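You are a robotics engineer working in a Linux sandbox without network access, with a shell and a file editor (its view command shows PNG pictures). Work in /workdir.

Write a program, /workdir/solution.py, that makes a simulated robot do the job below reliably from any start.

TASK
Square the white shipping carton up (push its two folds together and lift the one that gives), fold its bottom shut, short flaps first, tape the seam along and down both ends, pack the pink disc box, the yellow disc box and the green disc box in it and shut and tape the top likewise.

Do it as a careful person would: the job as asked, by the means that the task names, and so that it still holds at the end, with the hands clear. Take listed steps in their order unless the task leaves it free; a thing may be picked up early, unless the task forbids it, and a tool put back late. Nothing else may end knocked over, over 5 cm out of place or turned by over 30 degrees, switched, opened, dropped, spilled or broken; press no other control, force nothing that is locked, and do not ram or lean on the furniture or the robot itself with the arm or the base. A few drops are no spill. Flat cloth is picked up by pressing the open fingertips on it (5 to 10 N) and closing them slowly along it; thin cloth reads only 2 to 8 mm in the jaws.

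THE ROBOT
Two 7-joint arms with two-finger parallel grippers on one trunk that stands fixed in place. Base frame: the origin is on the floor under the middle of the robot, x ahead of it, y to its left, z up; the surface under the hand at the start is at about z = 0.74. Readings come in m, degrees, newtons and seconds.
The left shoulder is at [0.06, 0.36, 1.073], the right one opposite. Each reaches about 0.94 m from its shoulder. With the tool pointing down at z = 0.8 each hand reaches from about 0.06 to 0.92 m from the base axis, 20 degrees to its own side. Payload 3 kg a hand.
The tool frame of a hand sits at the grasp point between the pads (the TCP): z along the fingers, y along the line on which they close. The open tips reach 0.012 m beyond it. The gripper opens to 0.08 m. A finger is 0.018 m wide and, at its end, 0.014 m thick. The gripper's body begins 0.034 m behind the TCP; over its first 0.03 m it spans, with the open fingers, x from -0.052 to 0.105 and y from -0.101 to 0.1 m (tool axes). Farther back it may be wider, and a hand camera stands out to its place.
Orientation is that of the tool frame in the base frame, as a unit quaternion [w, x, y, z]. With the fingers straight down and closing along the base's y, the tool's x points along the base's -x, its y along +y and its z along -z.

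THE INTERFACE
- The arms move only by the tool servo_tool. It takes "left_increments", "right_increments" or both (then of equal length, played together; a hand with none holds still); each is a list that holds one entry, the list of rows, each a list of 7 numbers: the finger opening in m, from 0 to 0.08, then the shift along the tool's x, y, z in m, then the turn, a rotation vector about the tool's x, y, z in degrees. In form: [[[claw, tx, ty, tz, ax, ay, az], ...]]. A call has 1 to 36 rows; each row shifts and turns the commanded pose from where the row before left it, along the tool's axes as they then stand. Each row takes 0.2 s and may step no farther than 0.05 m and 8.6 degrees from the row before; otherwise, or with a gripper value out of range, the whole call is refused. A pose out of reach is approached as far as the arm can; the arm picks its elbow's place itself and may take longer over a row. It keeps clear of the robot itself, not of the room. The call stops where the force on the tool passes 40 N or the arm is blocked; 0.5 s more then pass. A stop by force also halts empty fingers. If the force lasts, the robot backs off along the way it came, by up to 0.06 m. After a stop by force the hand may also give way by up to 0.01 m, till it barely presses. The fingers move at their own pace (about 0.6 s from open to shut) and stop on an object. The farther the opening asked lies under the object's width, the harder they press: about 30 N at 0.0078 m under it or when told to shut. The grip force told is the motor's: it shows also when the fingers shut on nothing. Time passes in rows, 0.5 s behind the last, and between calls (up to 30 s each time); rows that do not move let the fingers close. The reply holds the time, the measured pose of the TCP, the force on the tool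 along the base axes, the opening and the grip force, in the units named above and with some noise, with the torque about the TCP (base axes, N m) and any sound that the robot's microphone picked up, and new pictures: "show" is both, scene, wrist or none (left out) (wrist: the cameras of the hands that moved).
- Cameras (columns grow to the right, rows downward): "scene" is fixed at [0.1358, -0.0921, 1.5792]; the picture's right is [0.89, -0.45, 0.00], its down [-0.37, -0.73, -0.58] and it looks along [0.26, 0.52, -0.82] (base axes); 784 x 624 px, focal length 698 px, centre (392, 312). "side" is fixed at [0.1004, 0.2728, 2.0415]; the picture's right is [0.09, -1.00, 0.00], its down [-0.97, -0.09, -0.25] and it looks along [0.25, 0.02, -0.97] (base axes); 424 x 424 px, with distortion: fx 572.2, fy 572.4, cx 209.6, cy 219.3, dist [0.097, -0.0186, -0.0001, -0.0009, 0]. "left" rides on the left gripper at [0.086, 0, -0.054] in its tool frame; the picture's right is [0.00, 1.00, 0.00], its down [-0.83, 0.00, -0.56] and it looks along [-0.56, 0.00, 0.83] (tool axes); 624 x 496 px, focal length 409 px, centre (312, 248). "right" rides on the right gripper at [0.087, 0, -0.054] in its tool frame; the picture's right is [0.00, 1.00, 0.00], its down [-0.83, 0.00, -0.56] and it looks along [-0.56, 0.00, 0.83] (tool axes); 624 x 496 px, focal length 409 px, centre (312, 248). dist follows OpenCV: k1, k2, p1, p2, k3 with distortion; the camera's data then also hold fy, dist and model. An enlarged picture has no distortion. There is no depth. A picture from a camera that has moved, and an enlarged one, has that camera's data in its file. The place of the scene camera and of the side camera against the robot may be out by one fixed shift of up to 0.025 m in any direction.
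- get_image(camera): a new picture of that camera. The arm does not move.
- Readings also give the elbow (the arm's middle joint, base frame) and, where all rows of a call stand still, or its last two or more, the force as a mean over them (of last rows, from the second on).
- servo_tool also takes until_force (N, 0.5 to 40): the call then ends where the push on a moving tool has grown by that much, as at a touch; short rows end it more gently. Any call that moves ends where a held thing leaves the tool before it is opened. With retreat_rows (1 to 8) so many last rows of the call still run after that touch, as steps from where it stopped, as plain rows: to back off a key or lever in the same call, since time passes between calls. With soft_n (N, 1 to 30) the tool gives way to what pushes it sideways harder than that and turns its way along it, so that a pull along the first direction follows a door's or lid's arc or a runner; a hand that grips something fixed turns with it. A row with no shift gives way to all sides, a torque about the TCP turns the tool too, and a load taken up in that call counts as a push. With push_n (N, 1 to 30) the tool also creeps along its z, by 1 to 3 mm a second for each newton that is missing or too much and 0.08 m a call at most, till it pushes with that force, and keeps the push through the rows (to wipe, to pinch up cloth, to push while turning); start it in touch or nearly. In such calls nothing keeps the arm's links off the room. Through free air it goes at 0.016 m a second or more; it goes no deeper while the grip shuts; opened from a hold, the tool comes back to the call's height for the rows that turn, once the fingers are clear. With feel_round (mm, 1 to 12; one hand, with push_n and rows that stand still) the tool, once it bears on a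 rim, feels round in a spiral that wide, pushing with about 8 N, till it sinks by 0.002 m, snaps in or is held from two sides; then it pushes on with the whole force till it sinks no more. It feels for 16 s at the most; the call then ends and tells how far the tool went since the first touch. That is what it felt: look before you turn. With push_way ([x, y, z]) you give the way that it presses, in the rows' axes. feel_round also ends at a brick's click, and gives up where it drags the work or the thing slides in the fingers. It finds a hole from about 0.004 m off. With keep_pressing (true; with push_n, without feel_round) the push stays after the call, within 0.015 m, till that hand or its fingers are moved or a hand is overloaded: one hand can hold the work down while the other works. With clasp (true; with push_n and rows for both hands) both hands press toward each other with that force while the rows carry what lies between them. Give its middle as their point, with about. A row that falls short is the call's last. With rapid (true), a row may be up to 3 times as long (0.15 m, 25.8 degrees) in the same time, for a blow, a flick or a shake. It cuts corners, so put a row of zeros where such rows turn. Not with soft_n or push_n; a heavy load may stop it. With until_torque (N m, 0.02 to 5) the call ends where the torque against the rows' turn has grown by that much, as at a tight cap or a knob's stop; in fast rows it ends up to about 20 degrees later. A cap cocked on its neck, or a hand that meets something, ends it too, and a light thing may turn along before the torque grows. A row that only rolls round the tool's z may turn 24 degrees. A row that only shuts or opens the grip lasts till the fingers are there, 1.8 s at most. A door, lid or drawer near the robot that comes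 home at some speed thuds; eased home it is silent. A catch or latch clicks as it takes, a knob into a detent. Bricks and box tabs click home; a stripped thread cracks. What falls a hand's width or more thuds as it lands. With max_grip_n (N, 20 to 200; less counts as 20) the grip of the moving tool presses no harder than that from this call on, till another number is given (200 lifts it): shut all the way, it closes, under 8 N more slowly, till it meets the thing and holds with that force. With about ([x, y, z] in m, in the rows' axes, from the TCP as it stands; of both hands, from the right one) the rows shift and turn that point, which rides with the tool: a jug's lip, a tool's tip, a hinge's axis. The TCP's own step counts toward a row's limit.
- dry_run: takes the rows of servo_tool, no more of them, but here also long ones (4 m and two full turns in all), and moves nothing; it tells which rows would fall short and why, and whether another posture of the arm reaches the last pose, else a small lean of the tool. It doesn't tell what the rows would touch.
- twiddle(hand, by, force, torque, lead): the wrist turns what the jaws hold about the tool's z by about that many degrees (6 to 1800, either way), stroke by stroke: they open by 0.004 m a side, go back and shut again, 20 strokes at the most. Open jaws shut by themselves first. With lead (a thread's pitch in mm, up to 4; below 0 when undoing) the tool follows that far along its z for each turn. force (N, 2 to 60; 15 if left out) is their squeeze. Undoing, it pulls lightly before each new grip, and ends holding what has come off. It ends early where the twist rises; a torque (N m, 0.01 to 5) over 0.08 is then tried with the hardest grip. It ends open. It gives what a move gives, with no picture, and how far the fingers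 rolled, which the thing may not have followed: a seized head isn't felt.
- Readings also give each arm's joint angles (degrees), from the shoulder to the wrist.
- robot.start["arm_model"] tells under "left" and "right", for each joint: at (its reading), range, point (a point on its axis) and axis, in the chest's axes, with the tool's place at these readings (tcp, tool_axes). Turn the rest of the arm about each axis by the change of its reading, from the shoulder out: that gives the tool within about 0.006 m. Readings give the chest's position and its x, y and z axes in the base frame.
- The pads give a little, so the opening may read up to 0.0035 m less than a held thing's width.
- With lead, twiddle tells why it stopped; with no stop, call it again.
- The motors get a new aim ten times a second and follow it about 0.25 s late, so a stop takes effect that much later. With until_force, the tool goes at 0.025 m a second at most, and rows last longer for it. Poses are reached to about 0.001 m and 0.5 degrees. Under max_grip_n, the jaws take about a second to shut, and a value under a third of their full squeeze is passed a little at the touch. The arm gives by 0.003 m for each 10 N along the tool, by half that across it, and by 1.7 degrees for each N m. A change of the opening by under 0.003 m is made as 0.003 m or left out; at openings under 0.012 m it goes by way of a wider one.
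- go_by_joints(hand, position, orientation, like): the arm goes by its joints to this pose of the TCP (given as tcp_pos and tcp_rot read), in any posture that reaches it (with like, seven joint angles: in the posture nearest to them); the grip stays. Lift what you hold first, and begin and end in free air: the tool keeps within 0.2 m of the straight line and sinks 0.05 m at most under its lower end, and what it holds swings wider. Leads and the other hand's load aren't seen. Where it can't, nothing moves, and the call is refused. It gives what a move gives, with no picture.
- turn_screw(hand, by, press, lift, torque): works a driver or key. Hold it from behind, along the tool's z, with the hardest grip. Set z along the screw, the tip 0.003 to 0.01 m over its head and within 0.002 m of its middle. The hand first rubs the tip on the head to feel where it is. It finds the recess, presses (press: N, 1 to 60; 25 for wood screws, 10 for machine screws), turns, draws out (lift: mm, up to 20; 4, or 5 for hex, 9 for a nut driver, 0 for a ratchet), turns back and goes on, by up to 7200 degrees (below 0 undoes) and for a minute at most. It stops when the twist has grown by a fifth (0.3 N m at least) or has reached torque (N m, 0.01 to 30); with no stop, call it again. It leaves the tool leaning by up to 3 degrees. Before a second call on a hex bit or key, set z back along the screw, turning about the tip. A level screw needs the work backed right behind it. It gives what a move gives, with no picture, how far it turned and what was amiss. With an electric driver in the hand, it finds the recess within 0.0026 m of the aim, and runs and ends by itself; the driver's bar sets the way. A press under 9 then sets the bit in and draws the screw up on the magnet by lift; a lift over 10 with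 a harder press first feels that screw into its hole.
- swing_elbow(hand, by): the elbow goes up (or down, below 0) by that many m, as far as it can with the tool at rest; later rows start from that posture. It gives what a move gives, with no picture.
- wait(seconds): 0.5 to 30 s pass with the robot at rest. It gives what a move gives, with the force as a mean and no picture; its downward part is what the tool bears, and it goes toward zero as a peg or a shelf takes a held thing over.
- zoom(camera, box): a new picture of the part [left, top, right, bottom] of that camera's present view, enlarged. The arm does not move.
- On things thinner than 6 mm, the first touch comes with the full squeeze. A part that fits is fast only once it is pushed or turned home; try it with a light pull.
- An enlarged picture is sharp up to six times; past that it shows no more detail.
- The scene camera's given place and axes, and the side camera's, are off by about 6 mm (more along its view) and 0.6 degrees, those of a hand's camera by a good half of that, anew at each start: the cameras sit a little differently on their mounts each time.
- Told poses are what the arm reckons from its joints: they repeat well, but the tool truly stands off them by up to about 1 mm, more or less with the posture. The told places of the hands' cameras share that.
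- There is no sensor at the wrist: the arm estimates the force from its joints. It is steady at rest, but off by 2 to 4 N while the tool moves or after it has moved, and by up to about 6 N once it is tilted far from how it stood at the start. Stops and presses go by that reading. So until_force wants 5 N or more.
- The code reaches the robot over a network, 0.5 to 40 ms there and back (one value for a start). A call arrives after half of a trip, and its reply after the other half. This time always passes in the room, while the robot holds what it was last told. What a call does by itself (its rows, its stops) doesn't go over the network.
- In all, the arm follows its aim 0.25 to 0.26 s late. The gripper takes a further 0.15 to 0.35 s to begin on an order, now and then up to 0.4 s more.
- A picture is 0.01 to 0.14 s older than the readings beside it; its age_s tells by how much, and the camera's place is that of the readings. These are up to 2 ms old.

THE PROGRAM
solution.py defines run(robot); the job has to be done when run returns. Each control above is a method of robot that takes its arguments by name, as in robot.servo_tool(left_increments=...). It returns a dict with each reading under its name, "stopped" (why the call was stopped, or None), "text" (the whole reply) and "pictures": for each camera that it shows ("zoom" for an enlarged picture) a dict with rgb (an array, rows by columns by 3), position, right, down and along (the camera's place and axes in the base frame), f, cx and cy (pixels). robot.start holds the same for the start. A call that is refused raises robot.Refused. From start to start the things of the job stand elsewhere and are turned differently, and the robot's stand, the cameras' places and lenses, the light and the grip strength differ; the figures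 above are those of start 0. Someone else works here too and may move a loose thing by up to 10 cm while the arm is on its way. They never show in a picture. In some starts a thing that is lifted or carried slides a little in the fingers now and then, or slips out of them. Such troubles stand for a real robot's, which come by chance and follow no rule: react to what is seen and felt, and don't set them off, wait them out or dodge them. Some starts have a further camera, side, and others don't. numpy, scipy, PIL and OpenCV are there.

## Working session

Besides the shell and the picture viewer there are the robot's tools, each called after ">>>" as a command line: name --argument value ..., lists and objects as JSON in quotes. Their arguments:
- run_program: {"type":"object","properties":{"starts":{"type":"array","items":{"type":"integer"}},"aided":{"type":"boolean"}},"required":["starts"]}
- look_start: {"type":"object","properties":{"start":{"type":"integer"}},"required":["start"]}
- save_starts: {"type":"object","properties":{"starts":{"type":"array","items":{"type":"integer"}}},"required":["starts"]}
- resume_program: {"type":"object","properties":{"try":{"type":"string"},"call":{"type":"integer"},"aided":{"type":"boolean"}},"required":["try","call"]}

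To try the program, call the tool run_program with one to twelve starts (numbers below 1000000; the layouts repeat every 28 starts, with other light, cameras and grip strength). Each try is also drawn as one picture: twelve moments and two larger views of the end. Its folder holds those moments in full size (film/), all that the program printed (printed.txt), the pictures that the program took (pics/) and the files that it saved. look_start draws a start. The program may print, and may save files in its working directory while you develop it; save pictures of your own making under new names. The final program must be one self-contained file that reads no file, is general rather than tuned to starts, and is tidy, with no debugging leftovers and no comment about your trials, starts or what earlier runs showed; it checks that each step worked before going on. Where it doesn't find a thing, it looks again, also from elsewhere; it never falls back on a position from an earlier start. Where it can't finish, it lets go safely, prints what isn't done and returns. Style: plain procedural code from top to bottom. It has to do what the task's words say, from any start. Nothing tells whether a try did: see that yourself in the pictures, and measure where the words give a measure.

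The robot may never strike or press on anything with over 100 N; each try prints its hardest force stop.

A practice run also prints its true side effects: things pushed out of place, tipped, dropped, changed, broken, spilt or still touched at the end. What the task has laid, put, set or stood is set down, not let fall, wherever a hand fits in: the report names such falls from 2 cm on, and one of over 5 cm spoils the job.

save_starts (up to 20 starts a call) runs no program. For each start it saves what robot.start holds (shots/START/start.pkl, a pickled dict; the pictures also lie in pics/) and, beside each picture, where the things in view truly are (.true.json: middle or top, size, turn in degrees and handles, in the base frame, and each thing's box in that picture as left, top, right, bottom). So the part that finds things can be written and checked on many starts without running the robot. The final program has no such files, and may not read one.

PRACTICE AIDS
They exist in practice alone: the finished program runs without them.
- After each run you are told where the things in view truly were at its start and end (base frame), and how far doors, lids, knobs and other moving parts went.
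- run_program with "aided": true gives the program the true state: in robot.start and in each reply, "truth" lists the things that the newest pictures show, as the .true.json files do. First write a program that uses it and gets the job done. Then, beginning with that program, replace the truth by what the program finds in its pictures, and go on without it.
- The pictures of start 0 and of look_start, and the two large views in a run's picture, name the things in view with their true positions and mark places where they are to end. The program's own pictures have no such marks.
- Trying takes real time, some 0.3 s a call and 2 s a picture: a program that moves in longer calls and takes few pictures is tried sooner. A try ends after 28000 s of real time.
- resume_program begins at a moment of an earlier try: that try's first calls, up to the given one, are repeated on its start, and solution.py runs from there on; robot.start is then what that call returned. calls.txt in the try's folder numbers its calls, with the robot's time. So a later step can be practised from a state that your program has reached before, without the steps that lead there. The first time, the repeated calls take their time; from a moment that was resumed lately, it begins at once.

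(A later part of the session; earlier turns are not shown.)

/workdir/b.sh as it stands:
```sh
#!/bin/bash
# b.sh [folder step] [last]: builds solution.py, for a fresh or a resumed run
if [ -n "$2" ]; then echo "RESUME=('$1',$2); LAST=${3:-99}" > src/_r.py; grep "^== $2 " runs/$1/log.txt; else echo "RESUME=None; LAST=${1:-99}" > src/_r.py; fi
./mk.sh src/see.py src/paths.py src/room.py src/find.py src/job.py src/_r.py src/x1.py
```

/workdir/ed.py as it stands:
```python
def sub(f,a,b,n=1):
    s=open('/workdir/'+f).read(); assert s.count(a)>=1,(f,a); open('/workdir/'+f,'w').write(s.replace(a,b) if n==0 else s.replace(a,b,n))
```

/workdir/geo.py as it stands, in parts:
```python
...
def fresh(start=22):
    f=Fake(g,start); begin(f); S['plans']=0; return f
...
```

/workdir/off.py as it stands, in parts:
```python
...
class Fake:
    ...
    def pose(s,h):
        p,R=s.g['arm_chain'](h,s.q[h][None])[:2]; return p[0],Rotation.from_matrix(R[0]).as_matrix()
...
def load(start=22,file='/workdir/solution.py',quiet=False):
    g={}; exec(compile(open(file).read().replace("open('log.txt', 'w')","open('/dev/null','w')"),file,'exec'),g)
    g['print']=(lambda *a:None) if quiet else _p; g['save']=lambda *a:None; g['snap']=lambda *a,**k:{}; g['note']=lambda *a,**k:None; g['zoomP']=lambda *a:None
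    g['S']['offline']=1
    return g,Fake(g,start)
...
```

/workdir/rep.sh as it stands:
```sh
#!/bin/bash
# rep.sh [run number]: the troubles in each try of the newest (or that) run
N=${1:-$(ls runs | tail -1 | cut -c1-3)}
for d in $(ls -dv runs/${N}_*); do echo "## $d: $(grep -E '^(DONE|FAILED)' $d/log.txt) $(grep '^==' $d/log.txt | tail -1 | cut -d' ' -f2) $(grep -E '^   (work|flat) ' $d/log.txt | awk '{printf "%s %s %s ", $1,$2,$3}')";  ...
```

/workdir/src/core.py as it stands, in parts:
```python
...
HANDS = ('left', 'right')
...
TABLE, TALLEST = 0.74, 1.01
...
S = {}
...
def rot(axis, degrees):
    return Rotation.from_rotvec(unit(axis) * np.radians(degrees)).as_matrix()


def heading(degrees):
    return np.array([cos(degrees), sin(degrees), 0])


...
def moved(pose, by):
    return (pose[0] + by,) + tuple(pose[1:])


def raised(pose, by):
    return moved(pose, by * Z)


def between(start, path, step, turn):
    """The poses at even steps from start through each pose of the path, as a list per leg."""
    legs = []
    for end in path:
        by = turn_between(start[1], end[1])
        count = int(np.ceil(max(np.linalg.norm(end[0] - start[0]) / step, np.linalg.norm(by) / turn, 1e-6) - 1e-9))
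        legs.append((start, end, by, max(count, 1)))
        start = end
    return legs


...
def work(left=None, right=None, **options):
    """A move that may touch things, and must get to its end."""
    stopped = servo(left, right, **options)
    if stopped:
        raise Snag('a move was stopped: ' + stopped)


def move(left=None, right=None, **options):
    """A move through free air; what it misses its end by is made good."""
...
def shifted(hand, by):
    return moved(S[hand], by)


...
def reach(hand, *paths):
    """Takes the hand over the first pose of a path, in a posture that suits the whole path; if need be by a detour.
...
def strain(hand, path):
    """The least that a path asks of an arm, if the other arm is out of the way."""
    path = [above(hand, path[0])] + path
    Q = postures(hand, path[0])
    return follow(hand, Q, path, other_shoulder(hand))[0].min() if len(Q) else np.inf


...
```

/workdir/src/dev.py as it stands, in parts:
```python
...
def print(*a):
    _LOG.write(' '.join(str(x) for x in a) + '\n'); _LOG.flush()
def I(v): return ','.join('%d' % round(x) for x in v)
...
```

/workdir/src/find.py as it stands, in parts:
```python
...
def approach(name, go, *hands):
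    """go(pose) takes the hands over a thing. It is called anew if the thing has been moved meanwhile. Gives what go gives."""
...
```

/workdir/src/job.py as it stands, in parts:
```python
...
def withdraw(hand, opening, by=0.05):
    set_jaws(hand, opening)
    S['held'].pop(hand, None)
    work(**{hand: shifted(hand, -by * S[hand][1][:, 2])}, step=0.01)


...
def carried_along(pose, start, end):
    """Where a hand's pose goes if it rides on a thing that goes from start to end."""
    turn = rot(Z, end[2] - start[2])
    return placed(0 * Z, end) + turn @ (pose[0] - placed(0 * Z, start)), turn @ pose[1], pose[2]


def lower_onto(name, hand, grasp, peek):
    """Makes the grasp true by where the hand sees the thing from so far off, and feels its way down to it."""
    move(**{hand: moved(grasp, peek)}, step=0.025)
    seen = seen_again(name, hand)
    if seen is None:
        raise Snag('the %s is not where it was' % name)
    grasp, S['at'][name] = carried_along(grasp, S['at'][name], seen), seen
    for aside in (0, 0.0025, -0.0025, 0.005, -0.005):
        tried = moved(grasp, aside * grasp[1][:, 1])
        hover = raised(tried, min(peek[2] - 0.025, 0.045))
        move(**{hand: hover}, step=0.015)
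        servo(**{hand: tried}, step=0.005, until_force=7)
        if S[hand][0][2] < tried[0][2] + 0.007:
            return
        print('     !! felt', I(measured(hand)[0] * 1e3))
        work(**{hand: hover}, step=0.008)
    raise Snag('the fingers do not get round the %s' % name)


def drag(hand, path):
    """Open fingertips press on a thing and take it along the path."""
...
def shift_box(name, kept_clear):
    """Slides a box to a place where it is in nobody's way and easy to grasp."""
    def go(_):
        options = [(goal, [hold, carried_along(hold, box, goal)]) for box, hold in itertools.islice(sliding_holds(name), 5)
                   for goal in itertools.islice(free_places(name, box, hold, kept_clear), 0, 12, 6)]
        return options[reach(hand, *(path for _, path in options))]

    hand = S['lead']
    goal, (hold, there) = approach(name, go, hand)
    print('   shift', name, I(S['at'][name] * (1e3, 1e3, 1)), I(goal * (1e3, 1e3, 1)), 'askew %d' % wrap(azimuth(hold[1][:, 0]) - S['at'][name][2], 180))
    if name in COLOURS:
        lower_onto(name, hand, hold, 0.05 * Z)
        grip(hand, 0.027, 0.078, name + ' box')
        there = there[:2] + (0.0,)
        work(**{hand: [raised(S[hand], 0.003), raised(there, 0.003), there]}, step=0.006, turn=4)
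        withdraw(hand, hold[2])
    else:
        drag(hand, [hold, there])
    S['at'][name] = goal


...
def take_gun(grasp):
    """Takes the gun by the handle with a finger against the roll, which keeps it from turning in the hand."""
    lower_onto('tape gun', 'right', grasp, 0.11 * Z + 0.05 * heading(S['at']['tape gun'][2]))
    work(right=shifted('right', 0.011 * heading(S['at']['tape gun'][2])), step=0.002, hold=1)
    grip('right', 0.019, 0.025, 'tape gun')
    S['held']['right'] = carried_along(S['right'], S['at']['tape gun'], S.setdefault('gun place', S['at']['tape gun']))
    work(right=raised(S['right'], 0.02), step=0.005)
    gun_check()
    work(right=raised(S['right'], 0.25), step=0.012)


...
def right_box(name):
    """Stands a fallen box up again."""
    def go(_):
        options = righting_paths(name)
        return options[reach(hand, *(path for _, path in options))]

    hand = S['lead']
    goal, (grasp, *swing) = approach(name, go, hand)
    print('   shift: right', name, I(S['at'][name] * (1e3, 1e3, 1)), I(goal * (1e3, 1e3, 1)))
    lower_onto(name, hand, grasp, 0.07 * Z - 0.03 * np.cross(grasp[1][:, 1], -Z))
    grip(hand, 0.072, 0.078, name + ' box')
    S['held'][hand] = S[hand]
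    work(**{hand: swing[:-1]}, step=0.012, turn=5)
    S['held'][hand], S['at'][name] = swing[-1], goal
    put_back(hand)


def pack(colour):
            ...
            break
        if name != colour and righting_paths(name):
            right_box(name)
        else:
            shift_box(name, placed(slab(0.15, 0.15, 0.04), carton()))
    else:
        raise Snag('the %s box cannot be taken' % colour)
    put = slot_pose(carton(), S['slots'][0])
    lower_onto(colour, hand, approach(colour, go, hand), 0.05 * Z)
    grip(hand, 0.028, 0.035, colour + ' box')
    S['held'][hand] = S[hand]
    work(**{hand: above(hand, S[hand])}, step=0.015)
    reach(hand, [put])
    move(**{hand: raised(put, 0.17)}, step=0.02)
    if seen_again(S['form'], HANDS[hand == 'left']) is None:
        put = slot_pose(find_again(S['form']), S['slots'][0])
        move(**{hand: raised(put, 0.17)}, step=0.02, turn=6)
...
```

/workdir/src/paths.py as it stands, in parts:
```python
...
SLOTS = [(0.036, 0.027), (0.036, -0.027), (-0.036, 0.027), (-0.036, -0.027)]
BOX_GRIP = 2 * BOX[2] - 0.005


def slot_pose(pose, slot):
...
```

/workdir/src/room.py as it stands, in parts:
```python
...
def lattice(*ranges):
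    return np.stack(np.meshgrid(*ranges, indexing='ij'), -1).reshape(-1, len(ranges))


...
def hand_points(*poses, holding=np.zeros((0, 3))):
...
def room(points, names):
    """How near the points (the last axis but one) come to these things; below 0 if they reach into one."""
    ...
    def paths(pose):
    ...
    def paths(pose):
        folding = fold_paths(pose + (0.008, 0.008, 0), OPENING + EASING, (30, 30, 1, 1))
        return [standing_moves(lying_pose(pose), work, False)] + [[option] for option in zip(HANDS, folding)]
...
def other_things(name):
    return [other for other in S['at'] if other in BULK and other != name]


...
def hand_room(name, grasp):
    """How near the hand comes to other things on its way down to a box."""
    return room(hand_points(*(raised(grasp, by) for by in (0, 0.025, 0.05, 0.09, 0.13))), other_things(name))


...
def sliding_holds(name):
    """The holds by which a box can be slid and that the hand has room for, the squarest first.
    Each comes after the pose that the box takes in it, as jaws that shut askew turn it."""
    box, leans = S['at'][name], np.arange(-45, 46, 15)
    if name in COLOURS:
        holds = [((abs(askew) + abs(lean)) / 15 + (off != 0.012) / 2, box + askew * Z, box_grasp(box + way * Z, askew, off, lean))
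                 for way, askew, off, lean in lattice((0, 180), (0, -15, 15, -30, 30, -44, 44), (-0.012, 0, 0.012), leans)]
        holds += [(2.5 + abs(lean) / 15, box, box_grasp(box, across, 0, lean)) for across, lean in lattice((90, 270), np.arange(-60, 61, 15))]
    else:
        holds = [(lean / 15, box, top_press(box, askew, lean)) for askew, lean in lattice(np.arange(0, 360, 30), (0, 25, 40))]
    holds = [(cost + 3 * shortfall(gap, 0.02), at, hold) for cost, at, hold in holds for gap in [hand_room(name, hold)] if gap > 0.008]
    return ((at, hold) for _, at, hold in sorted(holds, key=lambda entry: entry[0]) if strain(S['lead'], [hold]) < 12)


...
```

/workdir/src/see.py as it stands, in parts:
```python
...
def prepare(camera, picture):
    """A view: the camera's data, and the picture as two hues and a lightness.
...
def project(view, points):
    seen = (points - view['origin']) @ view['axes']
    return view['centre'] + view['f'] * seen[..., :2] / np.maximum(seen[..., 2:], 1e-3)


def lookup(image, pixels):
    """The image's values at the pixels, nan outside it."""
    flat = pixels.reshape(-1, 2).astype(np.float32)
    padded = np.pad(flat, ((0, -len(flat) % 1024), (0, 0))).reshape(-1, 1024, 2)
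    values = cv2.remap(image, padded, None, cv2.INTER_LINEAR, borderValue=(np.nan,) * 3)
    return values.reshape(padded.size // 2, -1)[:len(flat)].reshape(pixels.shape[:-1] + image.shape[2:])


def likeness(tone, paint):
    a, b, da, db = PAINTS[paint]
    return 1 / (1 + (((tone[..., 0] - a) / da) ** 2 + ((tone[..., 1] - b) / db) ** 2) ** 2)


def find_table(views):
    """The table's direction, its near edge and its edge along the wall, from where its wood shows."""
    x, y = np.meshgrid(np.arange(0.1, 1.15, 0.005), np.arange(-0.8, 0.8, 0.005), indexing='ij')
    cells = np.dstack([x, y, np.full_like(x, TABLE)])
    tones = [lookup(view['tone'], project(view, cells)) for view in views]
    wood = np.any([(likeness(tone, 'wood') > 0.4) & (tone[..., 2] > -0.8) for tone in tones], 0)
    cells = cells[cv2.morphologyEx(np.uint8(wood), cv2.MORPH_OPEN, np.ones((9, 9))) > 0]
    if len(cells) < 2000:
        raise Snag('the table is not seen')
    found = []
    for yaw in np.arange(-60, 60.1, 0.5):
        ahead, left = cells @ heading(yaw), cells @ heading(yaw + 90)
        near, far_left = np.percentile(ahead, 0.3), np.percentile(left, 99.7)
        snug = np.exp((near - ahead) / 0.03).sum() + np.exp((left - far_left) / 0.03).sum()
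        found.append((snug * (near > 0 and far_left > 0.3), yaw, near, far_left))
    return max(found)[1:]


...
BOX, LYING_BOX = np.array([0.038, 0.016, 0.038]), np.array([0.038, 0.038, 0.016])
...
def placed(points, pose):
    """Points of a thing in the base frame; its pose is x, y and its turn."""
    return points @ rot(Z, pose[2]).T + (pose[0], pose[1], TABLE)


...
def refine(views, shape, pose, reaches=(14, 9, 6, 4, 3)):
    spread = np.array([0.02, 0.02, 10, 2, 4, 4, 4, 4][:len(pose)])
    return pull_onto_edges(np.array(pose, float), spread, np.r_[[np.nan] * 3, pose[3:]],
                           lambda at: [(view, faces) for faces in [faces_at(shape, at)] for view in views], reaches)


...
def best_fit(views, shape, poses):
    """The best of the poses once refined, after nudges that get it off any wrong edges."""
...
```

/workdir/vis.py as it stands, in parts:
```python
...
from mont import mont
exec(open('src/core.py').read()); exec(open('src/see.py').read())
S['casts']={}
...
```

```bash
cd /workdir && python3 - <<'E'
from ed import sub
sub('src/core.py','''def between(start, path, step, turn):''','''def backed(pose, by):
    return moved(pose, -by * pose[1][:, 2])


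def between(start, path, step, turn):''')
sub('src/job.py','''    work(**{hand: shifted(hand, -by * S[hand][1][:, 2])}, step=0.01)''','''    work(**{hand: backed(S[hand], by)}, step=0.01)''')
sub('src/job.py','''def lower_onto(name, hand, grasp, peek):
    """Makes the grasp true by where the hand sees the thing from so far off, and feels its way down to it."""
    move(**{hand: moved(grasp, peek)}, step=0.025)
''','''def lower_onto(name, hand, grasp, peek=None):
    """Makes the grasp true by where the hand sees the thing from nearby, and feels its way to it:
    along the fingers, or straight down if it has looked from another pose."""
    move(**{hand: peek or backed(grasp, PEEK)}, step=0.025)
''')
sub('src/job.py','''        hover = raised(tried, min(peek[2] - 0.025, 0.045))
''','''        hover = raised(tried, 0.045) if peek else backed(tried, 0.033)
''')
sub('src/job.py','''        if S[hand][0][2] < tried[0][2] + 0.007:''','''        if np.linalg.norm(S[hand][0] - tried[0]) < 0.007:''')
sub('src/job.py','''        options = [(goal, [hold, carried_along(hold, box, goal)]) for''','''        options = [(goal, [backed(hold, PEEK), hold, carried_along(hold, box, goal)]) for''')
sub('src/job.py','''    goal, (hold, there) = approach(name, go, hand)''','''    goal, (peek, hold, there) = approach(name, go, hand)''')
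sub('src/job.py','''        lower_onto(name, hand, hold, 0.05 * Z)''','''        lower_onto(name, hand, hold)''')
sub('src/job.py','''    else:
        drag(hand, [hold, there])
''','''    else:
        move(**{hand: peek}, step=0.025)
        drag(hand, [hold, there])
''')
sub('src/job.py','''lower_onto('tape gun', 'right', grasp, 0.11 * Z + 0.05 * heading(S['at']['tape gun'][2]))''','''lower_onto('tape gun', 'right', grasp, moved(grasp, 0.11 * Z + 0.05 * heading(S['at']['tape gun'][2])))''')
sub('src/job.py','''        return options[reach(hand, *(path for _, path in options))]

    hand = S['lead']
    goal, (grasp, *swing)''','''        return options[reach(hand, *([backed(path[0], PEEK)] + path for _, path in options))]

    hand = S['lead']
    goal, (grasp, *swing)''')
sub('src/job.py','''    lower_onto(name, hand, grasp, 0.07 * Z - 0.03 * np.cross(grasp[1][:, 1], -Z))''','''    lower_onto(name, hand, grasp)''')
sub('src/job.py','''approach(colour, go, hand), 0.05 * Z)''','''approach(colour, go, hand))''')
sub('src/room.py','''    return room(hand_points(*(raised(grasp, by) for by in (0, 0.025, 0.05, 0.09, 0.13))), other_things(name))''','''    way = [grasp, backed(grasp, PEEK / 2)] + [raised(backed(grasp, PEEK), by) for by in (0, 0.025, 0.05, 0.08)]
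    return room(hand_points(*way), other_things(name))''')
sub('src/paths.py','''BOX_GRIP = 2 * BOX[2] - 0.005
''','''BOX_GRIP = 2 * BOX[2] - 0.005
PEEK = 0.06
''')
sub('src/room.py','''if strain(S['lead'], [hold]) < 12)''','''if strain(S['lead'], [backed(hold, PEEK), hold]) < 12)''')
E
./b.sh 089_start38 11; cat v/sim_b.txt | cut -c1-250
```

```text
== 11 pack the pink box t=616 call=236 g=25 cpu=69
14 ok 46s | W 562,111,0 0.3+0.2 F 599,211,-15 1.6+1.1 R24 R25 yellow 597,514,-165 | 
22 ok 40s | W 525,88,0 0.2+0.2 F 554,140,-10 0.6+1.0 R43 R25 | 6:rlim2=-6 12:wall=3
11 ok 53s | W 559,115,0 0.3+0.2 F 664,223,0 2.6+1.1 green 679,365,43 R24 R25 yellow 470,312,47 | 3:wall=2
21 ok 47s | W 525,102,0 0.1+0.2 F 500,119,-35 2.0+1.1 R43 R25 | 0:wall=0
 3 ok 60s | [0]SNAG elbow 6,-70,-13,165,-12,85,3 [0]SNAG elbow 6,-70,-13,165,-12,85,3 [0]SNAG elbow 6,-70,-13,165,-12,85,3 W 494,51,0 0.6+0.7 F 445,91,5 1.2+1.1 R24 R25 pink 402,461,150 | 
16 ok 56s | W 537,99,0 0.3+0.1 F 525,60,0 0.1+0.9 R24 R25 pink 677,457,-19 | 11:wall=3
17 ok 63s | W 509,90,0 0.1+0.3 F 526,132,-30 1.8+1.1 R33 R25 pink 474,536,153 yellow 683,506,26 | 11:wall=3
 0 ok 77s | W 429,138,0 0.7+3.2 F 435,195,15 4.4+3.4 R24 R25 | 
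 1 ok 46s | W 541,98,0 0.3+0.1 F 559,94,-15 0.7+1.1 R33 R25 | 
 2 ok 53s | W 559,104,0 0.4+0.2 F 592,152,-20 2.2+0.9 pink 604,334,118 R24 R25 | 
 4 ok 54s | W 528,126,0 0.1+0.2 F 555,180,-10 1.0+1.1 R43 R25 | 
 5 ok 59s | W 512,109,0 0.0+0.3 F 445,98,5 1.2+1.2 R24 R25 green 529,583,-122 | 
 6 ok 46s | W 511,118,6 0.1+0.5 F 483,160,15 1.5+1.0 R24 R25 | 
 7 ok 67s | W 505,75,0 0.2+0.4 F 430,90,5 0.4+1.0 R24 R25 green 446,505,14 | 
```

>>> resume_program --try "089_start38" --call 272 --aided true

```text
start 38: the program ran to its end; ended at 1153 s after 204 calls; force stops 0; side effects: none; picture: runs/093_start38/film.png
truly, at the start (base frame, m): white shipping carton middle [0.728, 0.163, 0.741], turned -108.0 degrees; disc box middle [0.528, 0.45, 0.778], turned -24.0 degrees; white shipping carton inside top [0.686, 0.177, 0.813], turned -108.0 degrees; disc box middle [0.52, 0.248, 0.778], turned -56.0 degrees; disc box middle [0.635, 0.448, 0.778], turned -62.0 degrees; white shipping carton back bottom flap middle [0.605, 0.056, 0.75], turned to 0.0 degrees (shut 90.0, open 0.0); white shipping carton right bottom flap middle [0.599, 0.026, 0.744], turned to -0.0 degrees (shut 90.0, open 0.0); red tape gun middle [0.616, -0.161, 0.769], turned 17.0 degrees; white shipping carton right wall middle [0.677, 0.001, 0.744], turned to 2.0 degrees (shut 90.0, open 0.0); white shipping carton back wall middle [0.686, 0.03, 0.75], turned to 178.0 degrees (shut 90.0, open 0.0); white shipping carton front bottom flap middle [0.647, 0.189, 0.741], turned to 0.0 degrees (shut 90.0, open 0.0); white shipping carton right top flap middle [0.755, -0.023, 0.744], turned to -0.0 degrees (shut 90.0, open 0.0); white shipping carton left bottom flap middle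 [0.659, 0.217, 0.747], turned to 0.0 degrees (shut 90.0, open 0.0); white shipping carton back top flap middle [0.768, 0.004, 0.75], turned to 0.0 degrees (shut 90.0, open 0.0)
truly, at the end (base frame, m): white shipping carton middle [0.602, 0.17, 0.791], turned -2.0 degrees; disc box middle [0.647, 0.122, 0.784], turned -1.0 degrees; white shipping carton inside top [0.6, 0.098, 0.747], turned -2.0 degrees; disc box middle [0.645, 0.068, 0.784], turned -1.0 degrees; disc box middle [0.551, 0.125, 0.784], turned -2.0 degrees; white shipping carton back top flap middle [0.599, 0.062, 0.841], turned to 90.1 degrees (shut 90.0, open 0.0); white shipping carton left top flap middle [0.534, 0.1, 0.838], turned to 90.0 degrees (shut 90.0, open 0.0); white shipping carton front top flap middle [0.601, 0.134, 0.841], turned to 90.3 degrees (shut 90.0, open 0.0); white shipping carton back wall middle [0.598, 0.026, 0.791], turned to 90.2 degrees (shut 90.0, open 0.0)
truly, parts that move: white shipping carton back bottom flap turns from 90 (shut) to 0 (open) degrees: 0 at the start, 0 to 90.1 on the way, 90 at the end; white shipping carton right bottom flap turns from 90 (shut) to 0 (open) degrees: -0 at the start, -0 to 89.8 on the way, 89.7 at the end; white shipping carton right wall turns from 90 (shut) to 0 (open) degrees: 2 at the start, 2 to 89.9 on the way, 89.8 at the end; white shipping carton back wall turns from 90 (shut) to 0 (open) degrees: 178 at the start, 90.1 to 178 on the way, 90.2 at the end; white shipping carton front bottom flap turns from 90 (shut) to 0 (open) degrees: 0 at the start, 0 to 90.2 on the way, 90 at the end; white shipping carton right top flap turns from 90 (shut) to 0 (open) degrees: -0 at the start, -0 to 100.8 on the way, 90 at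 the end; white shipping carton left bottom flap turns from 90 (shut) to 0 (open) degrees: 0 at the start, 0 to 89.8 on the way, 89.7 at the end; white shipping carton back top flap turns from 90 (shut) to 0 (open) degrees: 0 at the start, -78.9 to 90.4 on the way, 90.1 at the end
```

```bash
cd /workdir && ./rep.sh 093 200 12; sleep 420; tail -14 v/sim_b.txt | cut -c1-220
```

```text
## runs/093_start38: DONE t=1153 17 
   shift pink 600,264,164 580,344,134 askew -90
     ?? t=708.4 wall gap 21 q=-8,22,-4,85,26,110,33 p=605,369,1096
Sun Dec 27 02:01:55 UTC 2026
 8 ok 126s | W 628,-254,-12 7.3+1.7 F 565,-327,-25 1.5+1.6 green 912,-94,-53 R24 R45 pink 757,-81,158 yellow 874,-200,93 green 852,-94,-53 | 
 9 ok 86s | W 533,147,0 0.2+0.3 F 530,165,-25 2.4+1.7 pink 486,357,166 R33 R25 yellow 608,516,-154 | 
10 ok 75s | W 588,102,0 0.7+0.4 F 555,135,-25 2.3+1.4 yellow 520,247,-56 R24 R25 pink 528,449,-24 | 
12 ok 57s | W 546,102,0 0.1+0.1 F 519,136,10 1.3+0.9 R24 R25 pink 534,450,178 | 
13 ok 61s | W 530,84,0 0.3+0.1 F 470,75,5 1.0+1.0 R24 R25 yellow 510,474,35 | 
15 ok 50s | W 527,83,0 0.3+0.1 F 440,92,5 0.6+1.0 R24 R25 | 
18 ok 44s | W 533,89,0 0.1+0.1 F 477,84,1 -0.9+1.1 R24 R25 | 
19 ok 60s | W 532,141,0 0.1+0.3 F 558,207,-20 1.2+1.2 R33 R25 | 
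20 ok 67s | W 502,124,0 0.2+0.5 F 565,220,-25 3.3+1.6 yellow 600,391,64 R33 R25 pink 623,484,180 | 
23 ok 49s | W 559,97,0 0.4+0.1 F 532,54,0 0.4+0.9 R24 R25 yellow 670,312,-9 | 
24 ok 39s | W 552,97,0 0.3+0.1 F 494,55,0 0.8+0.9 R24 R25 | 
25 ok 160s | W 638,-265,-6 6.5+1.8 F 655,-273,-10 1.5+2.1 yellow 766,-110,147 green 906,-153,-31 R43 R45 pink 811,-24,73 yellow 726,-90,147 green 806,-153,-31 | 1:rrank=13.2 3:rlim4=-72 9:rlim1=-5
26 ok 44s | W 528,106,0 0.1+0.2 F 570,175,-15 1.1+0.9 R43 R25 | 
27 ok 59s | W 487,95,0 0.2+0.8 F 475,110,5 0.9+1.3 R24 R25 | 
```

>>> save_starts --starts '[1000,1001,1002,1003,1004,1005,1006,1007,1008,1009,1010,1011,1012,1013,1014,1015,1016,1017,1018,1019]'

```text
shots/1000: start.pkl, pics/000_scene.true.json, pics/000_right.true.json, pics/000_left.true.json, pics/000_side.true.json
shots/1001: start.pkl, pics/000_scene.true.json, pics/000_right.true.json, pics/000_left.true.json, pics/000_side.true.json
shots/1002: start.pkl, pics/000_scene.true.json, pics/000_right.true.json, pics/000_left.true.json, pics/000_side.true.json
shots/1003: start.pkl, pics/000_scene.true.json, pics/000_right.true.json, pics/000_left.true.json, pics/000_side.true.json
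shots/1004: start.pkl, pics/000_scene.true.json, pics/000_right.true.json, pics/000_left.true.json, pics/000_side.true.json
shots/1005: start.pkl, pics/000_scene.true.json, pics/000_right.true.json, pics/000_left.true.json, pics/000_side.true.json
shots/1006: start.pkl, pics/000_scene.true.json, pics/000_right.true.json, pics/000_left.true.json, pics/000_side.true.json
shots/1007: start.pkl, pics/000_scene.true.json, pics/000_right.true.json, pics/000_left.true.json, pics/000_side.true.json
shots/1008: start.pkl, pics/000_scene.true.json, pics/000_right.true.json, pics/000_left.true.json, pics/000_side.true.json
shots/1009: start.pkl, pics/000_scene.true.json, pics/000_right.true.json, pics/000_left.true.json, pics/000_side.true.json
shots/1010: start.pkl, pics/000_scene.true.json, pics/000_right.true.json, pics/000_left.true.json, pics/000_side.true.json
shots/1011: start.pkl, pics/000_scene.true.json, pics/000_right.true.json, pics/000_left.true.json, pics/000_side.true.json
shots/1012: start.pkl, pics/000_scene.true.json, pics/000_right.true.json, pics/000_left.true.json, pics/000_side.true.json
shots/1013: start.pkl, pics/000_scene.true.json, pics/000_right.true.json, pics/000_left.true.json, pics/000_side.true.json
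shots/1014: start.pkl, pics/000_scene.true.json, pics/000_right.true.json, pics/000_left.true.json, pics/000_side.true.json
shots/1015: start.pkl, pics/000_scene.true.json, pics/000_right.true.json, pics/000_left.true.json, pics/000_side.true.json
shots/1016: start.pkl, pics/000_scene.true.json, pics/000_right.true.json, pics/000_left.true.json, pics/000_side.true.json
shots/1017: start.pkl, pics/000_scene.true.json, pics/000_right.true.json, pics/000_left.true.json, pics/000_side.true.json
shots/1018: start.pkl, pics/000_scene.true.json, pics/000_right.true.json, pics/000_left.true.json, pics/000_side.true.json
shots/1019: start.pkl, pics/000_scene.true.json, pics/000_right.true.json, pics/000_left.true.json, pics/000_side.true.json
```

>>> save_starts --starts '[1020,1021,1022,1023,1024,1025,1026,1027,53,1033,1044,1061,1072,1089,1100,1117,1128,1145,1036,1064]'

```text
shots/1020: start.pkl, pics/000_scene.true.json, pics/000_right.true.json, pics/000_left.true.json, pics/000_side.true.json
shots/1021: start.pkl, pics/000_scene.true.json, pics/000_right.true.json, pics/000_left.true.json, pics/000_side.true.json
shots/1022: start.pkl, pics/000_scene.true.json, pics/000_right.true.json, pics/000_left.true.json, pics/000_side.true.json
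shots/1023: start.pkl, pics/000_scene.true.json, pics/000_right.true.json, pics/000_left.true.json, pics/000_side.true.json
shots/1024: start.pkl, pics/000_scene.true.json, pics/000_right.true.json, pics/000_left.true.json, pics/000_side.true.json
shots/1025: start.pkl, pics/000_scene.true.json, pics/000_right.true.json, pics/000_left.true.json, pics/000_side.true.json
shots/1026: start.pkl, pics/000_scene.true.json, pics/000_right.true.json, pics/000_left.true.json, pics/000_side.true.json
shots/1027: start.pkl, pics/000_scene.true.json, pics/000_right.true.json, pics/000_left.true.json, pics/000_side.true.json
shots/53: start.pkl, pics/000_scene.true.json, pics/000_right.true.json, pics/000_left.true.json, pics/000_side.true.json
shots/1033: start.pkl, pics/000_scene.true.json, pics/000_right.true.json, pics/000_left.true.json, pics/000_side.true.json
shots/1044: start.pkl, pics/000_scene.true.json, pics/000_right.true.json, pics/000_left.true.json, pics/000_side.true.json
shots/1061: start.pkl, pics/000_scene.true.json, pics/000_right.true.json, pics/000_left.true.json, pics/000_side.true.json
shots/1072: start.pkl, pics/000_scene.true.json, pics/000_right.true.json, pics/000_left.true.json, pics/000_side.true.json
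shots/1089: start.pkl, pics/000_scene.true.json, pics/000_right.true.json, pics/000_left.true.json, pics/000_side.true.json
shots/1100: start.pkl, pics/000_scene.true.json, pics/000_right.true.json, pics/000_left.true.json, pics/000_side.true.json
shots/1117: start.pkl, pics/000_scene.true.json, pics/000_right.true.json, pics/000_left.true.json, pics/000_side.true.json
shots/1128: start.pkl, pics/000_scene.true.json, pics/000_right.true.json, pics/000_left.true.json, pics/000_side.true.json
shots/1145: start.pkl, pics/000_scene.true.json, pics/000_right.true.json, pics/000_left.true.json, pics/000_side.true.json
shots/1036: start.pkl, pics/000_scene.true.json, pics/000_right.true.json, pics/000_left.true.json, pics/000_side.true.json
shots/1064: start.pkl, pics/000_scene.true.json, pics/000_right.true.json, pics/000_left.true.json, pics/000_side.true.json
```

```bash
cd /workdir; ls shots | sort -n | tr '\n' ' '
```

```text
0 1 2 3 4 5 6 7 8 9 10 11 12 13 14 15 16 17 18 19 20 21 22 23 24 25 26 27 53 1000 1001 1002 1003 1004 1005 1006 1007 1008 1009 1010 1011 1012 1013 1014 1015 1016 1017 1018 1019 1020 1021 1022 1023 1024 1025 1026 1027 1033 1036 1044 1061 1064 1072 1089 1100 1117 1128 1145 
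```

```bash
cd /workdir && cat > t23.py <<'E'
from t5 import *
L=pickle.load(open('v/layouts.pkl','rb'))
def job(s):
    f=fresh(s); st=f.start; S['casts']={}; S['mounts']=np.zeros((2,6))
    V=[prepare(c,st['pictures'][c]) for c in ('left','right','scene')]
    try: yaw,near,left=find_table(V)
    except Snag as e: return s,'none'
    c=(near*heading(yaw)+left*heading(yaw+90))[:2]; w=L[s%28]['wall']
    e=np.r_[(c-w[:2])@rot(Z,w[2])[:2,:2]*1e3,yaw-w[2]]
    return s,'%d:%s'%(s,I(e)),np.abs(e/(15,15,2)).max(),np.round([S['casts'][c] for c in ('left','right','scene')],2).tolist()
if __name__=='__main__':
    with Pool(2) as P: R=P.map(job,sorted(int(d) for d in os.listdir('shots') if int(d)>27))
    print(' '.join(r[1] for r in R))
    for r in R:
        if r[2]>1.5: print(r)
E
python3 t23.py
```

```text
multiprocessing.pool.RemoteTraceback: 
"""
Traceback (most recent call last):
  File "/workdir/t23.py", line 9, in job
    e=np.r_[(c-w[:2])@rot(Z,w[2])[:2,:2]*1e3,yaw-w[2]]
             ~^~~~~~
ValueError: setting an array element with a sequence. The requested array has an inhomogeneous shape after 1 dimensions. The detected shape was (2,) + inhomogeneous part.
"""

The above exception was the direct cause of the following exception:

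Traceback (most recent call last):
  File "/workdir/t23.py", line 12, in <module>
    with Pool(2) as P: R=P.map(job,sorted(int(d) for d in os.listdir('shots') if int(d)>27))
                         ~~~~~^^^^^^^^^^^^^^^^^^^^^^^^^^^^^^^^^^^^^^^^^^^^^^^^^^^^^^^^^^^^^^
ValueError: setting an array element with a sequence. The requested array has an inhomogeneous shape after 1 dimensions. The detected shape was (2,) + inhomogeneous part.
```

```bash
cd /workdir && sed -i "s/w=L\[s%28\]\['wall'\]/w=L[s%28]['at']['wall']/" t23.py && python3 t23.py
```

```text
53:11,11,-2 1000:-5,20,0 1001:6,0,-2 1002:3,-2,-1 1003:-10,5,0 1004:-4,24,0 1005:-237,-36,2 1006:13,31,0 1007:30,-10,0 1008:5,7,0 1009:2,-7,1 1010:-3,4,0 1011:5,-1,-1 1012:10,-13,0 1013:-10,0,0 1014:-30,-7,0 1015:36,15,-1 1016:-7,-10,0 1017:-2,5,0 1018:-20,-10,0 1019:-14,32,0 1020:-15,-1,1 1021:15,0,0 1022:6,0,-2 1023:2,-12,3 1024:8,-26,2 1025:-7,-4,1 1026:3,7,-2 1027:9,11,-1 1033:-1,38,0 1036:-20,50,0 1044:-8,-23,0 1061:-930,-435,67 1064:-16,2,0 1072:-4,-17,1 1089:6,-4,1 1100:3,14,0 1117:-5,10,1 1128:-8,-4,0 1145:-2,9,1
(1004, '1004:-4,24,0', np.float64(1.615670331422002), [[-0.05, 0.02], [-0.14, -0.06], [0.0, 0.02]])
(1005, '1005:-237,-36,2', np.float64(15.774445066205237), [[-0.02, 0.01], [0.0, 0.01], [0.02, 0.01]])
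(1006, '1006:13,31,0', np.float64(2.045793520298019), [[0.05, 0.07], [0.0, 0.03], [-0.01, 0.01]])
(1007, '1007:30,-10,0', np.float64(2.0000000000000018), [[0.03, 0.07], [0.02, 0.07], [-0.01, 0.02]])
(1014, '1014:-30,-7,0', np.float64(1.985253603979385), [[-0.02, 0.03], [0.03, 0.03], [0.0, 0.04]])
(1015, '1015:36,15,-1', np.float64(2.432821325895414), [[0.07, 0.05], [0.05, 0.05], [0.01, 0.01]])
(1019, '1019:-14,32,0', np.float64(2.152578575646144), [[-0.02, 0.03], [0.0, 0.01], [0.0, 0.04]])
(1024, '1024:8,-26,2', np.float64(1.7100669631444558), [[0.05, 0.05], [0.01, 0.04], [0.01, 0.03]])
(1033, '1033:-1,38,0', np.float64(2.5175006532947943), [[-0.04, -0.02], [-0.02, -0.02], [-0.02, -0.02]])
(1036, '1036:-20,50,0', np.float64(3.333333333333336), [[0.01, 0.02], [0.03, 0.06], [0.05, 0.06]])
(1044, '1044:-8,-23,0', np.float64(1.5414825451432606), [[-0.03, 0.02], [-0.02, 0.02], [0.02, 0.04]])
(1061, '1061:-930,-435,67', np.float64(62.028519214404156), [[0.02, 0.04], [0.04, 0.03], [0.07, 0.04]])
```

```bash
cd /workdir && cat > t24.py <<'E'
from t5 import *
rows=[]
for s in map(int,sys.argv[1:]):
    f=fresh(s); st=f.start; S['casts']={}; S['mounts']=np.zeros((2,6))
    V=[prepare(c,st['pictures'][c]) for c in ('left','right','scene')]
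    x, y = np.meshgrid(np.arange(1.15,0.1,-0.005), np.arange(0.8,-0.8,-0.005), indexing='ij'); cells = np.dstack([x, y, np.full_like(x, TABLE)])
    ims=[]
    for v,c in zip(V,('left','right','scene')):
        px=project(v,cells); t=lookup(v['tone'],px); w=(likeness(t,'wood')>.4)&(t[...,2]>-.8)
        im=np.nan_to_num(lookup(st['pictures'][c]['rgb'].astype(np.float32),px))[...,::-1]; im[w]=im[w]*.7+(0,70,0); ims.append(im)
    rows+=[np.hstack([cv2.resize(st['pictures'][c]['rgb'][...,::-1],(320,250)) for c in ('left','right','scene')]),np.hstack(ims)]
cv2.imwrite('v/a.png',np.clip(np.vstack(rows),0,255).astype(np.uint8))
E
python3 t24.py 1005 1061
```

```text
(no output)
```

View /workdir/v/a.png

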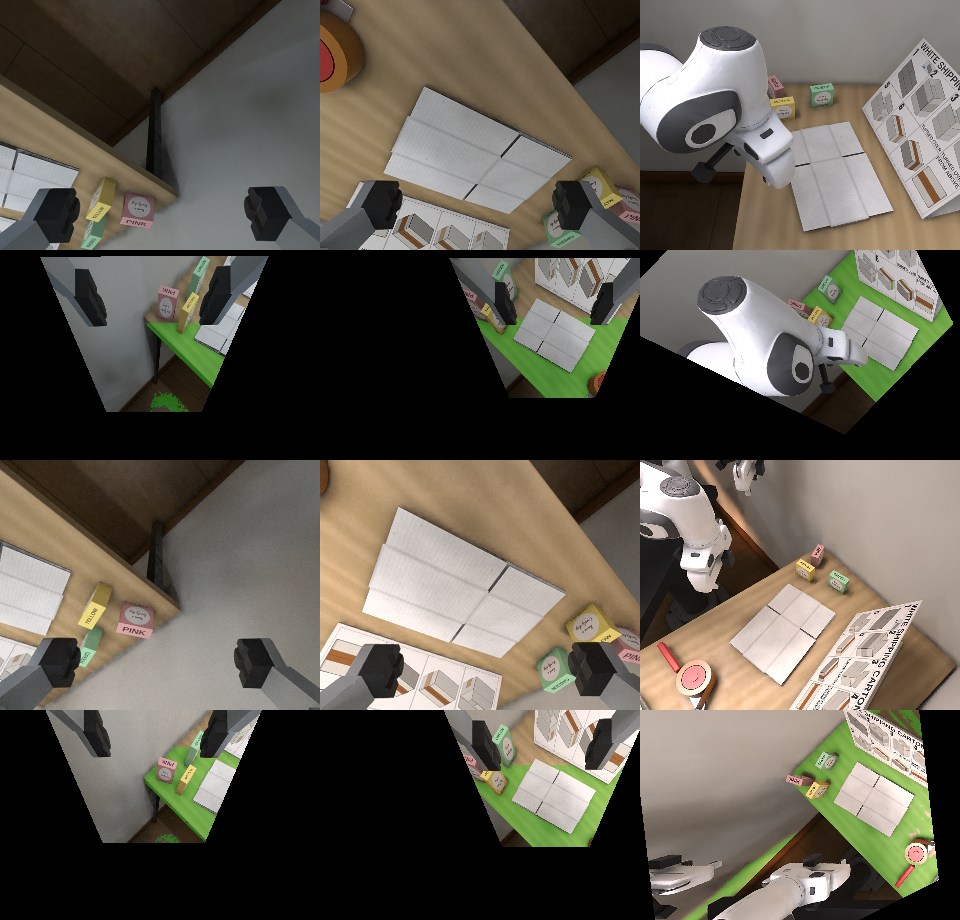

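```bash
cd /workdir && python3 - <<'E'
from ed import sub
sub('src/see.py','''    cells = cells[cv2.morphologyEx(np.uint8(wood), cv2.MORPH_OPEN, np.ones((9, 9))) > 0]
    if len(cells) < 2000:
''','''    wood = cv2.morphologyEx(np.uint8(wood), cv2.MORPH_OPEN, np.ones((9, 9)))
    patches = cv2.connectedComponents(cv2.dilate(wood, np.ones((15, 15))))[1] * wood
    cells = cells[patches == np.bincount(patches[wood > 0], minlength=2)[1:].argmax() + 1]
    if len(cells) < 2000:
''')
sub('src/see.py','''from where its wood shows."""''','''from the largest patch of wood in view."""''')
E
python3 t23.py | cut -c1-900; sed -i 's/if int(d)>27/if int(d)<=27/' t23.py; python3 t23.py | cut -c1-600;  sed -i 's/if int(d)<=27/if int(d)>27/' t23.py; python3 t24.py 1036 1033
```

```text
53:11,11,-2 1000:-5,20,0 1001:6,0,-2 1002:3,-2,-1 1003:-10,5,0 1004:-4,24,0 1005:8,-4,-2 1006:13,29,0 1007:30,-10,0 1008:5,7,0 1009:2,-7,1 1010:-3,4,0 1011:5,-1,-1 1012:10,-13,0 1013:-10,0,0 1014:-30,-7,0 1015:36,15,-1 1016:-7,-10,0 1017:-2,5,0 1018:-20,-10,0 1019:-14,32,0 1020:-15,-1,1 1021:15,0,0 1022:6,0,-2 1023:2,-12,3 1024:8,-26,2 1025:-7,-4,1 1026:3,7,-2 1027:9,11,-1 1033:-1,38,0 1036:-20,55,0 1044:-8,-23,0 1061:5,-4,0 1064:-16,2,0 1072:-4,-17,1 1089:6,-4,1 1100:3,14,0 1117:-5,10,1 1128:-8,-4,0 1145:-2,9,1
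(1004, '1004:-4,24,0', np.float64(1.615670331422002), [[-0.05, 0.02], [-0.14, -0.06], [0.0, 0.02]])
(1006, '1006:13,29,0', np.float64(1.9390152104889147), [[0.05, 0.07], [0.0, 0.03], [-0.01, 0.01]])
(1007, '1007:30,-10,0', np.float64(2.0000000000000018), [[0.03, 0.07], [0.02, 0.07], [-0.01, 0.02]])
(1014, '1014:-30,-7,0', np.float64(1.985253603979385), [[-0.02, 0.03], [0.03, 0.03], [0.0, 0.04]])
(1015, '1015:36,15,-1', np.float64(2.432821325895414), [[0.07, 0.05], [0.05, 0.05], [0.01, 0.01]])
(1019, '1019:-14,32,0', np.float64(2.152578575646144), [[-0.02, 0.03], [0.0, 0.01], [0.0, 0.04]])
(1024, '1024:8,-26,2', np.float64(1.7054057556750675), [[0.05, 0.05], [0.01, 0.04], [0.01, 0.03]])
(1033, '1033:-1,38,0', np.float64(2.5175006532947943), [[-0.04, -0.02], [-0.02, -0.02], [-0.02, -0.02]])
(1036, '1036:-20,55,0', np.float64(3.6666666666666625), [[0.01, 0.02], [0.03, 0.06], [0.05, 0.06]])
(1044, '1044:-8,-23,0', np.float64(1.5414825451432606), [[-0.03, 0.02], [-0.02, 0.02], [0.02, 0.04]])
0:0,0,0 1:-14,-7,3 2:0,0,0 3:-4,-1,0 4:11,9,-2 5:0,0,0 6:0,0,0 7:0,0,0 8:0,0,0 9:0,0,0 10:0,0,0 11:0,0,0 12:0,0,0 13:0,0,0 14:-3,-1,0 15:0,0,0 16:0,0,0 17:0,0,0 18:0,0,0 19:0,0,0 20:0,0,0 21:0,0,0 22:0,0,0 23:0,0,0 24:0,0,0 25:0,0,0 26:0,0,0 27:-5,-5,0
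```

View /workdir/v/a.png

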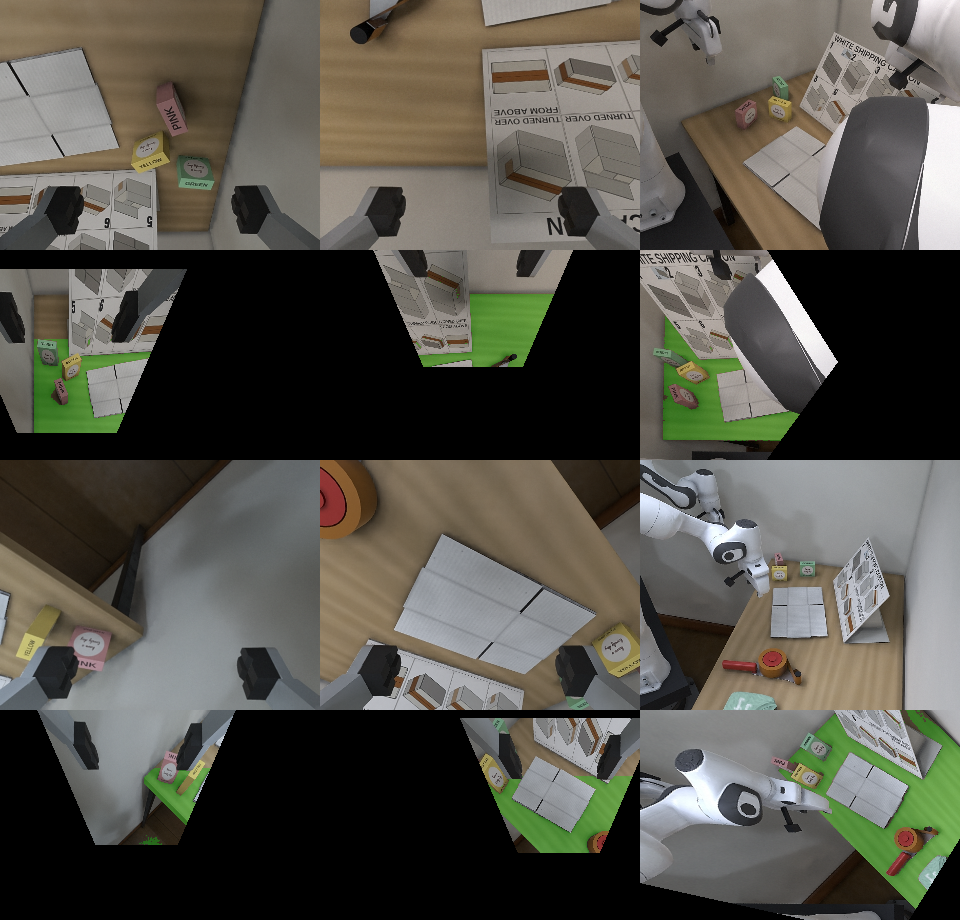

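```bash
cd /workdir && cat > t25.py <<'E'
from t5 import *
import glob
def job(d):
    pics,T,K=pickle.load(open(d+'/g01.pkl','rb')); K2=pickle.load(open(d+'/state01.pkl','rb')); S.update(K); S['mounts']=np.zeros((2,6))
    V=[prepare(c,pics[c]) for c in HANDS]; ref=K2['at']['wall']; o=d[-2:]+' first '+I((K['at']['wall']-ref)*(1e3,1e3,1)); t=time.time()
    for off in ((0,.045),(-.02,-.03)):
        p0=np.r_[placed(np.r_[off,0],ref)[:2],ref[2]+1.5]
        a=refine(V,table_shape,p0,(22,14,9,6)); b=best_fit(V,table_shape,list(p0+lattice((-.03,0,.03),(-.03,0,.03),[0])))
        o+=' | old %s new %s'%(I((a-ref)*(1e3,1e3,1)),I((b-ref)*(1e3,1e3,1)))
    return o+' %.0fs'%(time.time()-t)
if __name__=='__main__':
    with Pool(2) as P: print('\n'.join(P.map(job,[d for d in sorted(glob.glob('runs/08[039]_*')) if os.path.exists(d+'/state01.pkl')])))
E
python3 t25.py
```

```text
28 first 7,0,-1 | old -2,-8,0 new -2,-8,0 | old -2,-8,0 new -2,-8,0 1s
31 first -5,-8,1 | old 1,-4,0 new 1,-4,0 | old 1,-4,0 new 1,-4,0 1s
39 first -22,-8,1 | old 7,2,-1 new 7,3,-1 | old 7,2,-1 new 7,3,-1 1s
40 first -2,4,-1 | old -2,-2,0 new -2,-2,0 | old -2,-2,0 new -2,-2,0 1s
41 first -10,31,0 | old 0,7,0 new 0,7,0 | old 0,7,0 new 0,7,0 1s
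42 first 4,-7,0 | old -8,13,0 new -8,13,0 | old -8,13,0 new -8,13,0 1s
43 first -9,-8,1 | old -1,6,0 new -1,6,0 | old -1,6,0 new -1,6,0 1s
44 first -6,32,0 | old -2,7,0 new -3,7,0 | old -2,7,0 new -3,7,0 1s
46 first -11,1,0 | old -1,11,0 new -1,11,0 | old -1,11,0 new -1,11,0 1s
47 first 2,1,0 | old -3,0,0 new -3,0,0 | old -3,0,0 new -3,0,0 1s
48 first -3,-3,1 | old 1,-8,0 new 1,-8,0 | old 1,-8,0 new 1,-8,0 1s
49 first -24,-6,3 | old -4,-5,4 new -4,-5,4 | old 3,2,0 new -4,-5,4 1s
29 first -2,-1,0 | old 2,9,0 new 2,9,0 | old 2,9,0 new 2,9,0 1s
30 first -11,9,0 | old 3,0,0 new 3,0,0 | old 3,0,0 new 3,0,0 1s
31 first -5,-8,1 | old 1,-3,0 new 1,-3,0 | old 1,-3,0 new 1,-3,0 1s
32 first -7,14,1 | old 4,-5,0 new 4,-5,0 | old 4,-5,0 new 4,-5,0 1s
33 first 5,19,-1 | old 7,-5,0 new 7,-5,0 | old 7,-5,0 new 7,-5,0 1s
34 first -10,-10,1 | old 1,3,0 new 1,3,0 | old 1,3,0 new 1,3,0 1s
37 first -8,21,1 | old 2,-4,0 new 3,-4,0 | old 2,-4,0 new 3,-4,0 1s
45 first -10,-5,0 | old -4,-1,0 new -4,-1,0 | old -4,-1,0 new -4,-1,0 1s
50 first -5,-7,1 | old 4,-6,-1 new 5,-6,-1 | old 4,-6,-1 new 5,-6,-1 1s
51 first -8,-3,1 | old -1,-2,0 new -1,-2,0 | old -1,-2,0 new -1,-2,0 1s
52 first -10,3,1 | old 3,5,-1 new 1,5,0 | old 3,5,-1 new 1,5,0 1s
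55 first -10,16,0 | old 0,1,0 new -1,0,0 | old 0,1,0 new -1,0,0 1s
35 first -24,-9,0 | old -7,-2,0 new -7,-2,0 | old -7,-2,0 new -7,-2,0 1s
36 first 2,15,-1 | old 0,3,0 new -3,-1,0 | old 1,3,0 new -3,-1,0 1s
38 first -10,-4,0 | old -1,3,0 new -1,3,0 | old -1,3,0 new -1,3,0 1s
54 first -19,-4,0 | old 0,18,0 new 0,18,0 | old 0,18,0 new 0,18,0 1s
```

```bash
cd /workdir && for d in runs/0[6789]*_*; do [ -f $d/log.txt ] && awk -v d=$(basename $d) '/^== /{k=$2} /!!.*left the tool/{s=s" "k"@"$2} /does not sit/{s=s" "k"nosit"} /^DONE|^FAILED/{r=$1} END{if(s)print d,s,r}' $d/log.txt; done; grep -l . runs/0[6789]*/log.txt | wc -l
```

```text
065_start2  6nosit FAILED
065_start3  6nosit FAILED
066_start10  6@t=371.3 DONE
066_start17  10@t=600.0 15@t=939.4 DONE
080_start40  15@t=1035.8 DONE
080_start43  15@t=893.0 DONE
083_start50  12@t=639.6 DONE
083_start55  12@t=640.5 13@t=715.7 FAILED
084_start55  13@t=770.4 
085_start30  13@t=783.4 
089_start35  11@t=610.8 DONE
089_start38  11@t=669.5 FAILED
089_start54  6@t=434.6 13@t=779.6 DONE
82
```

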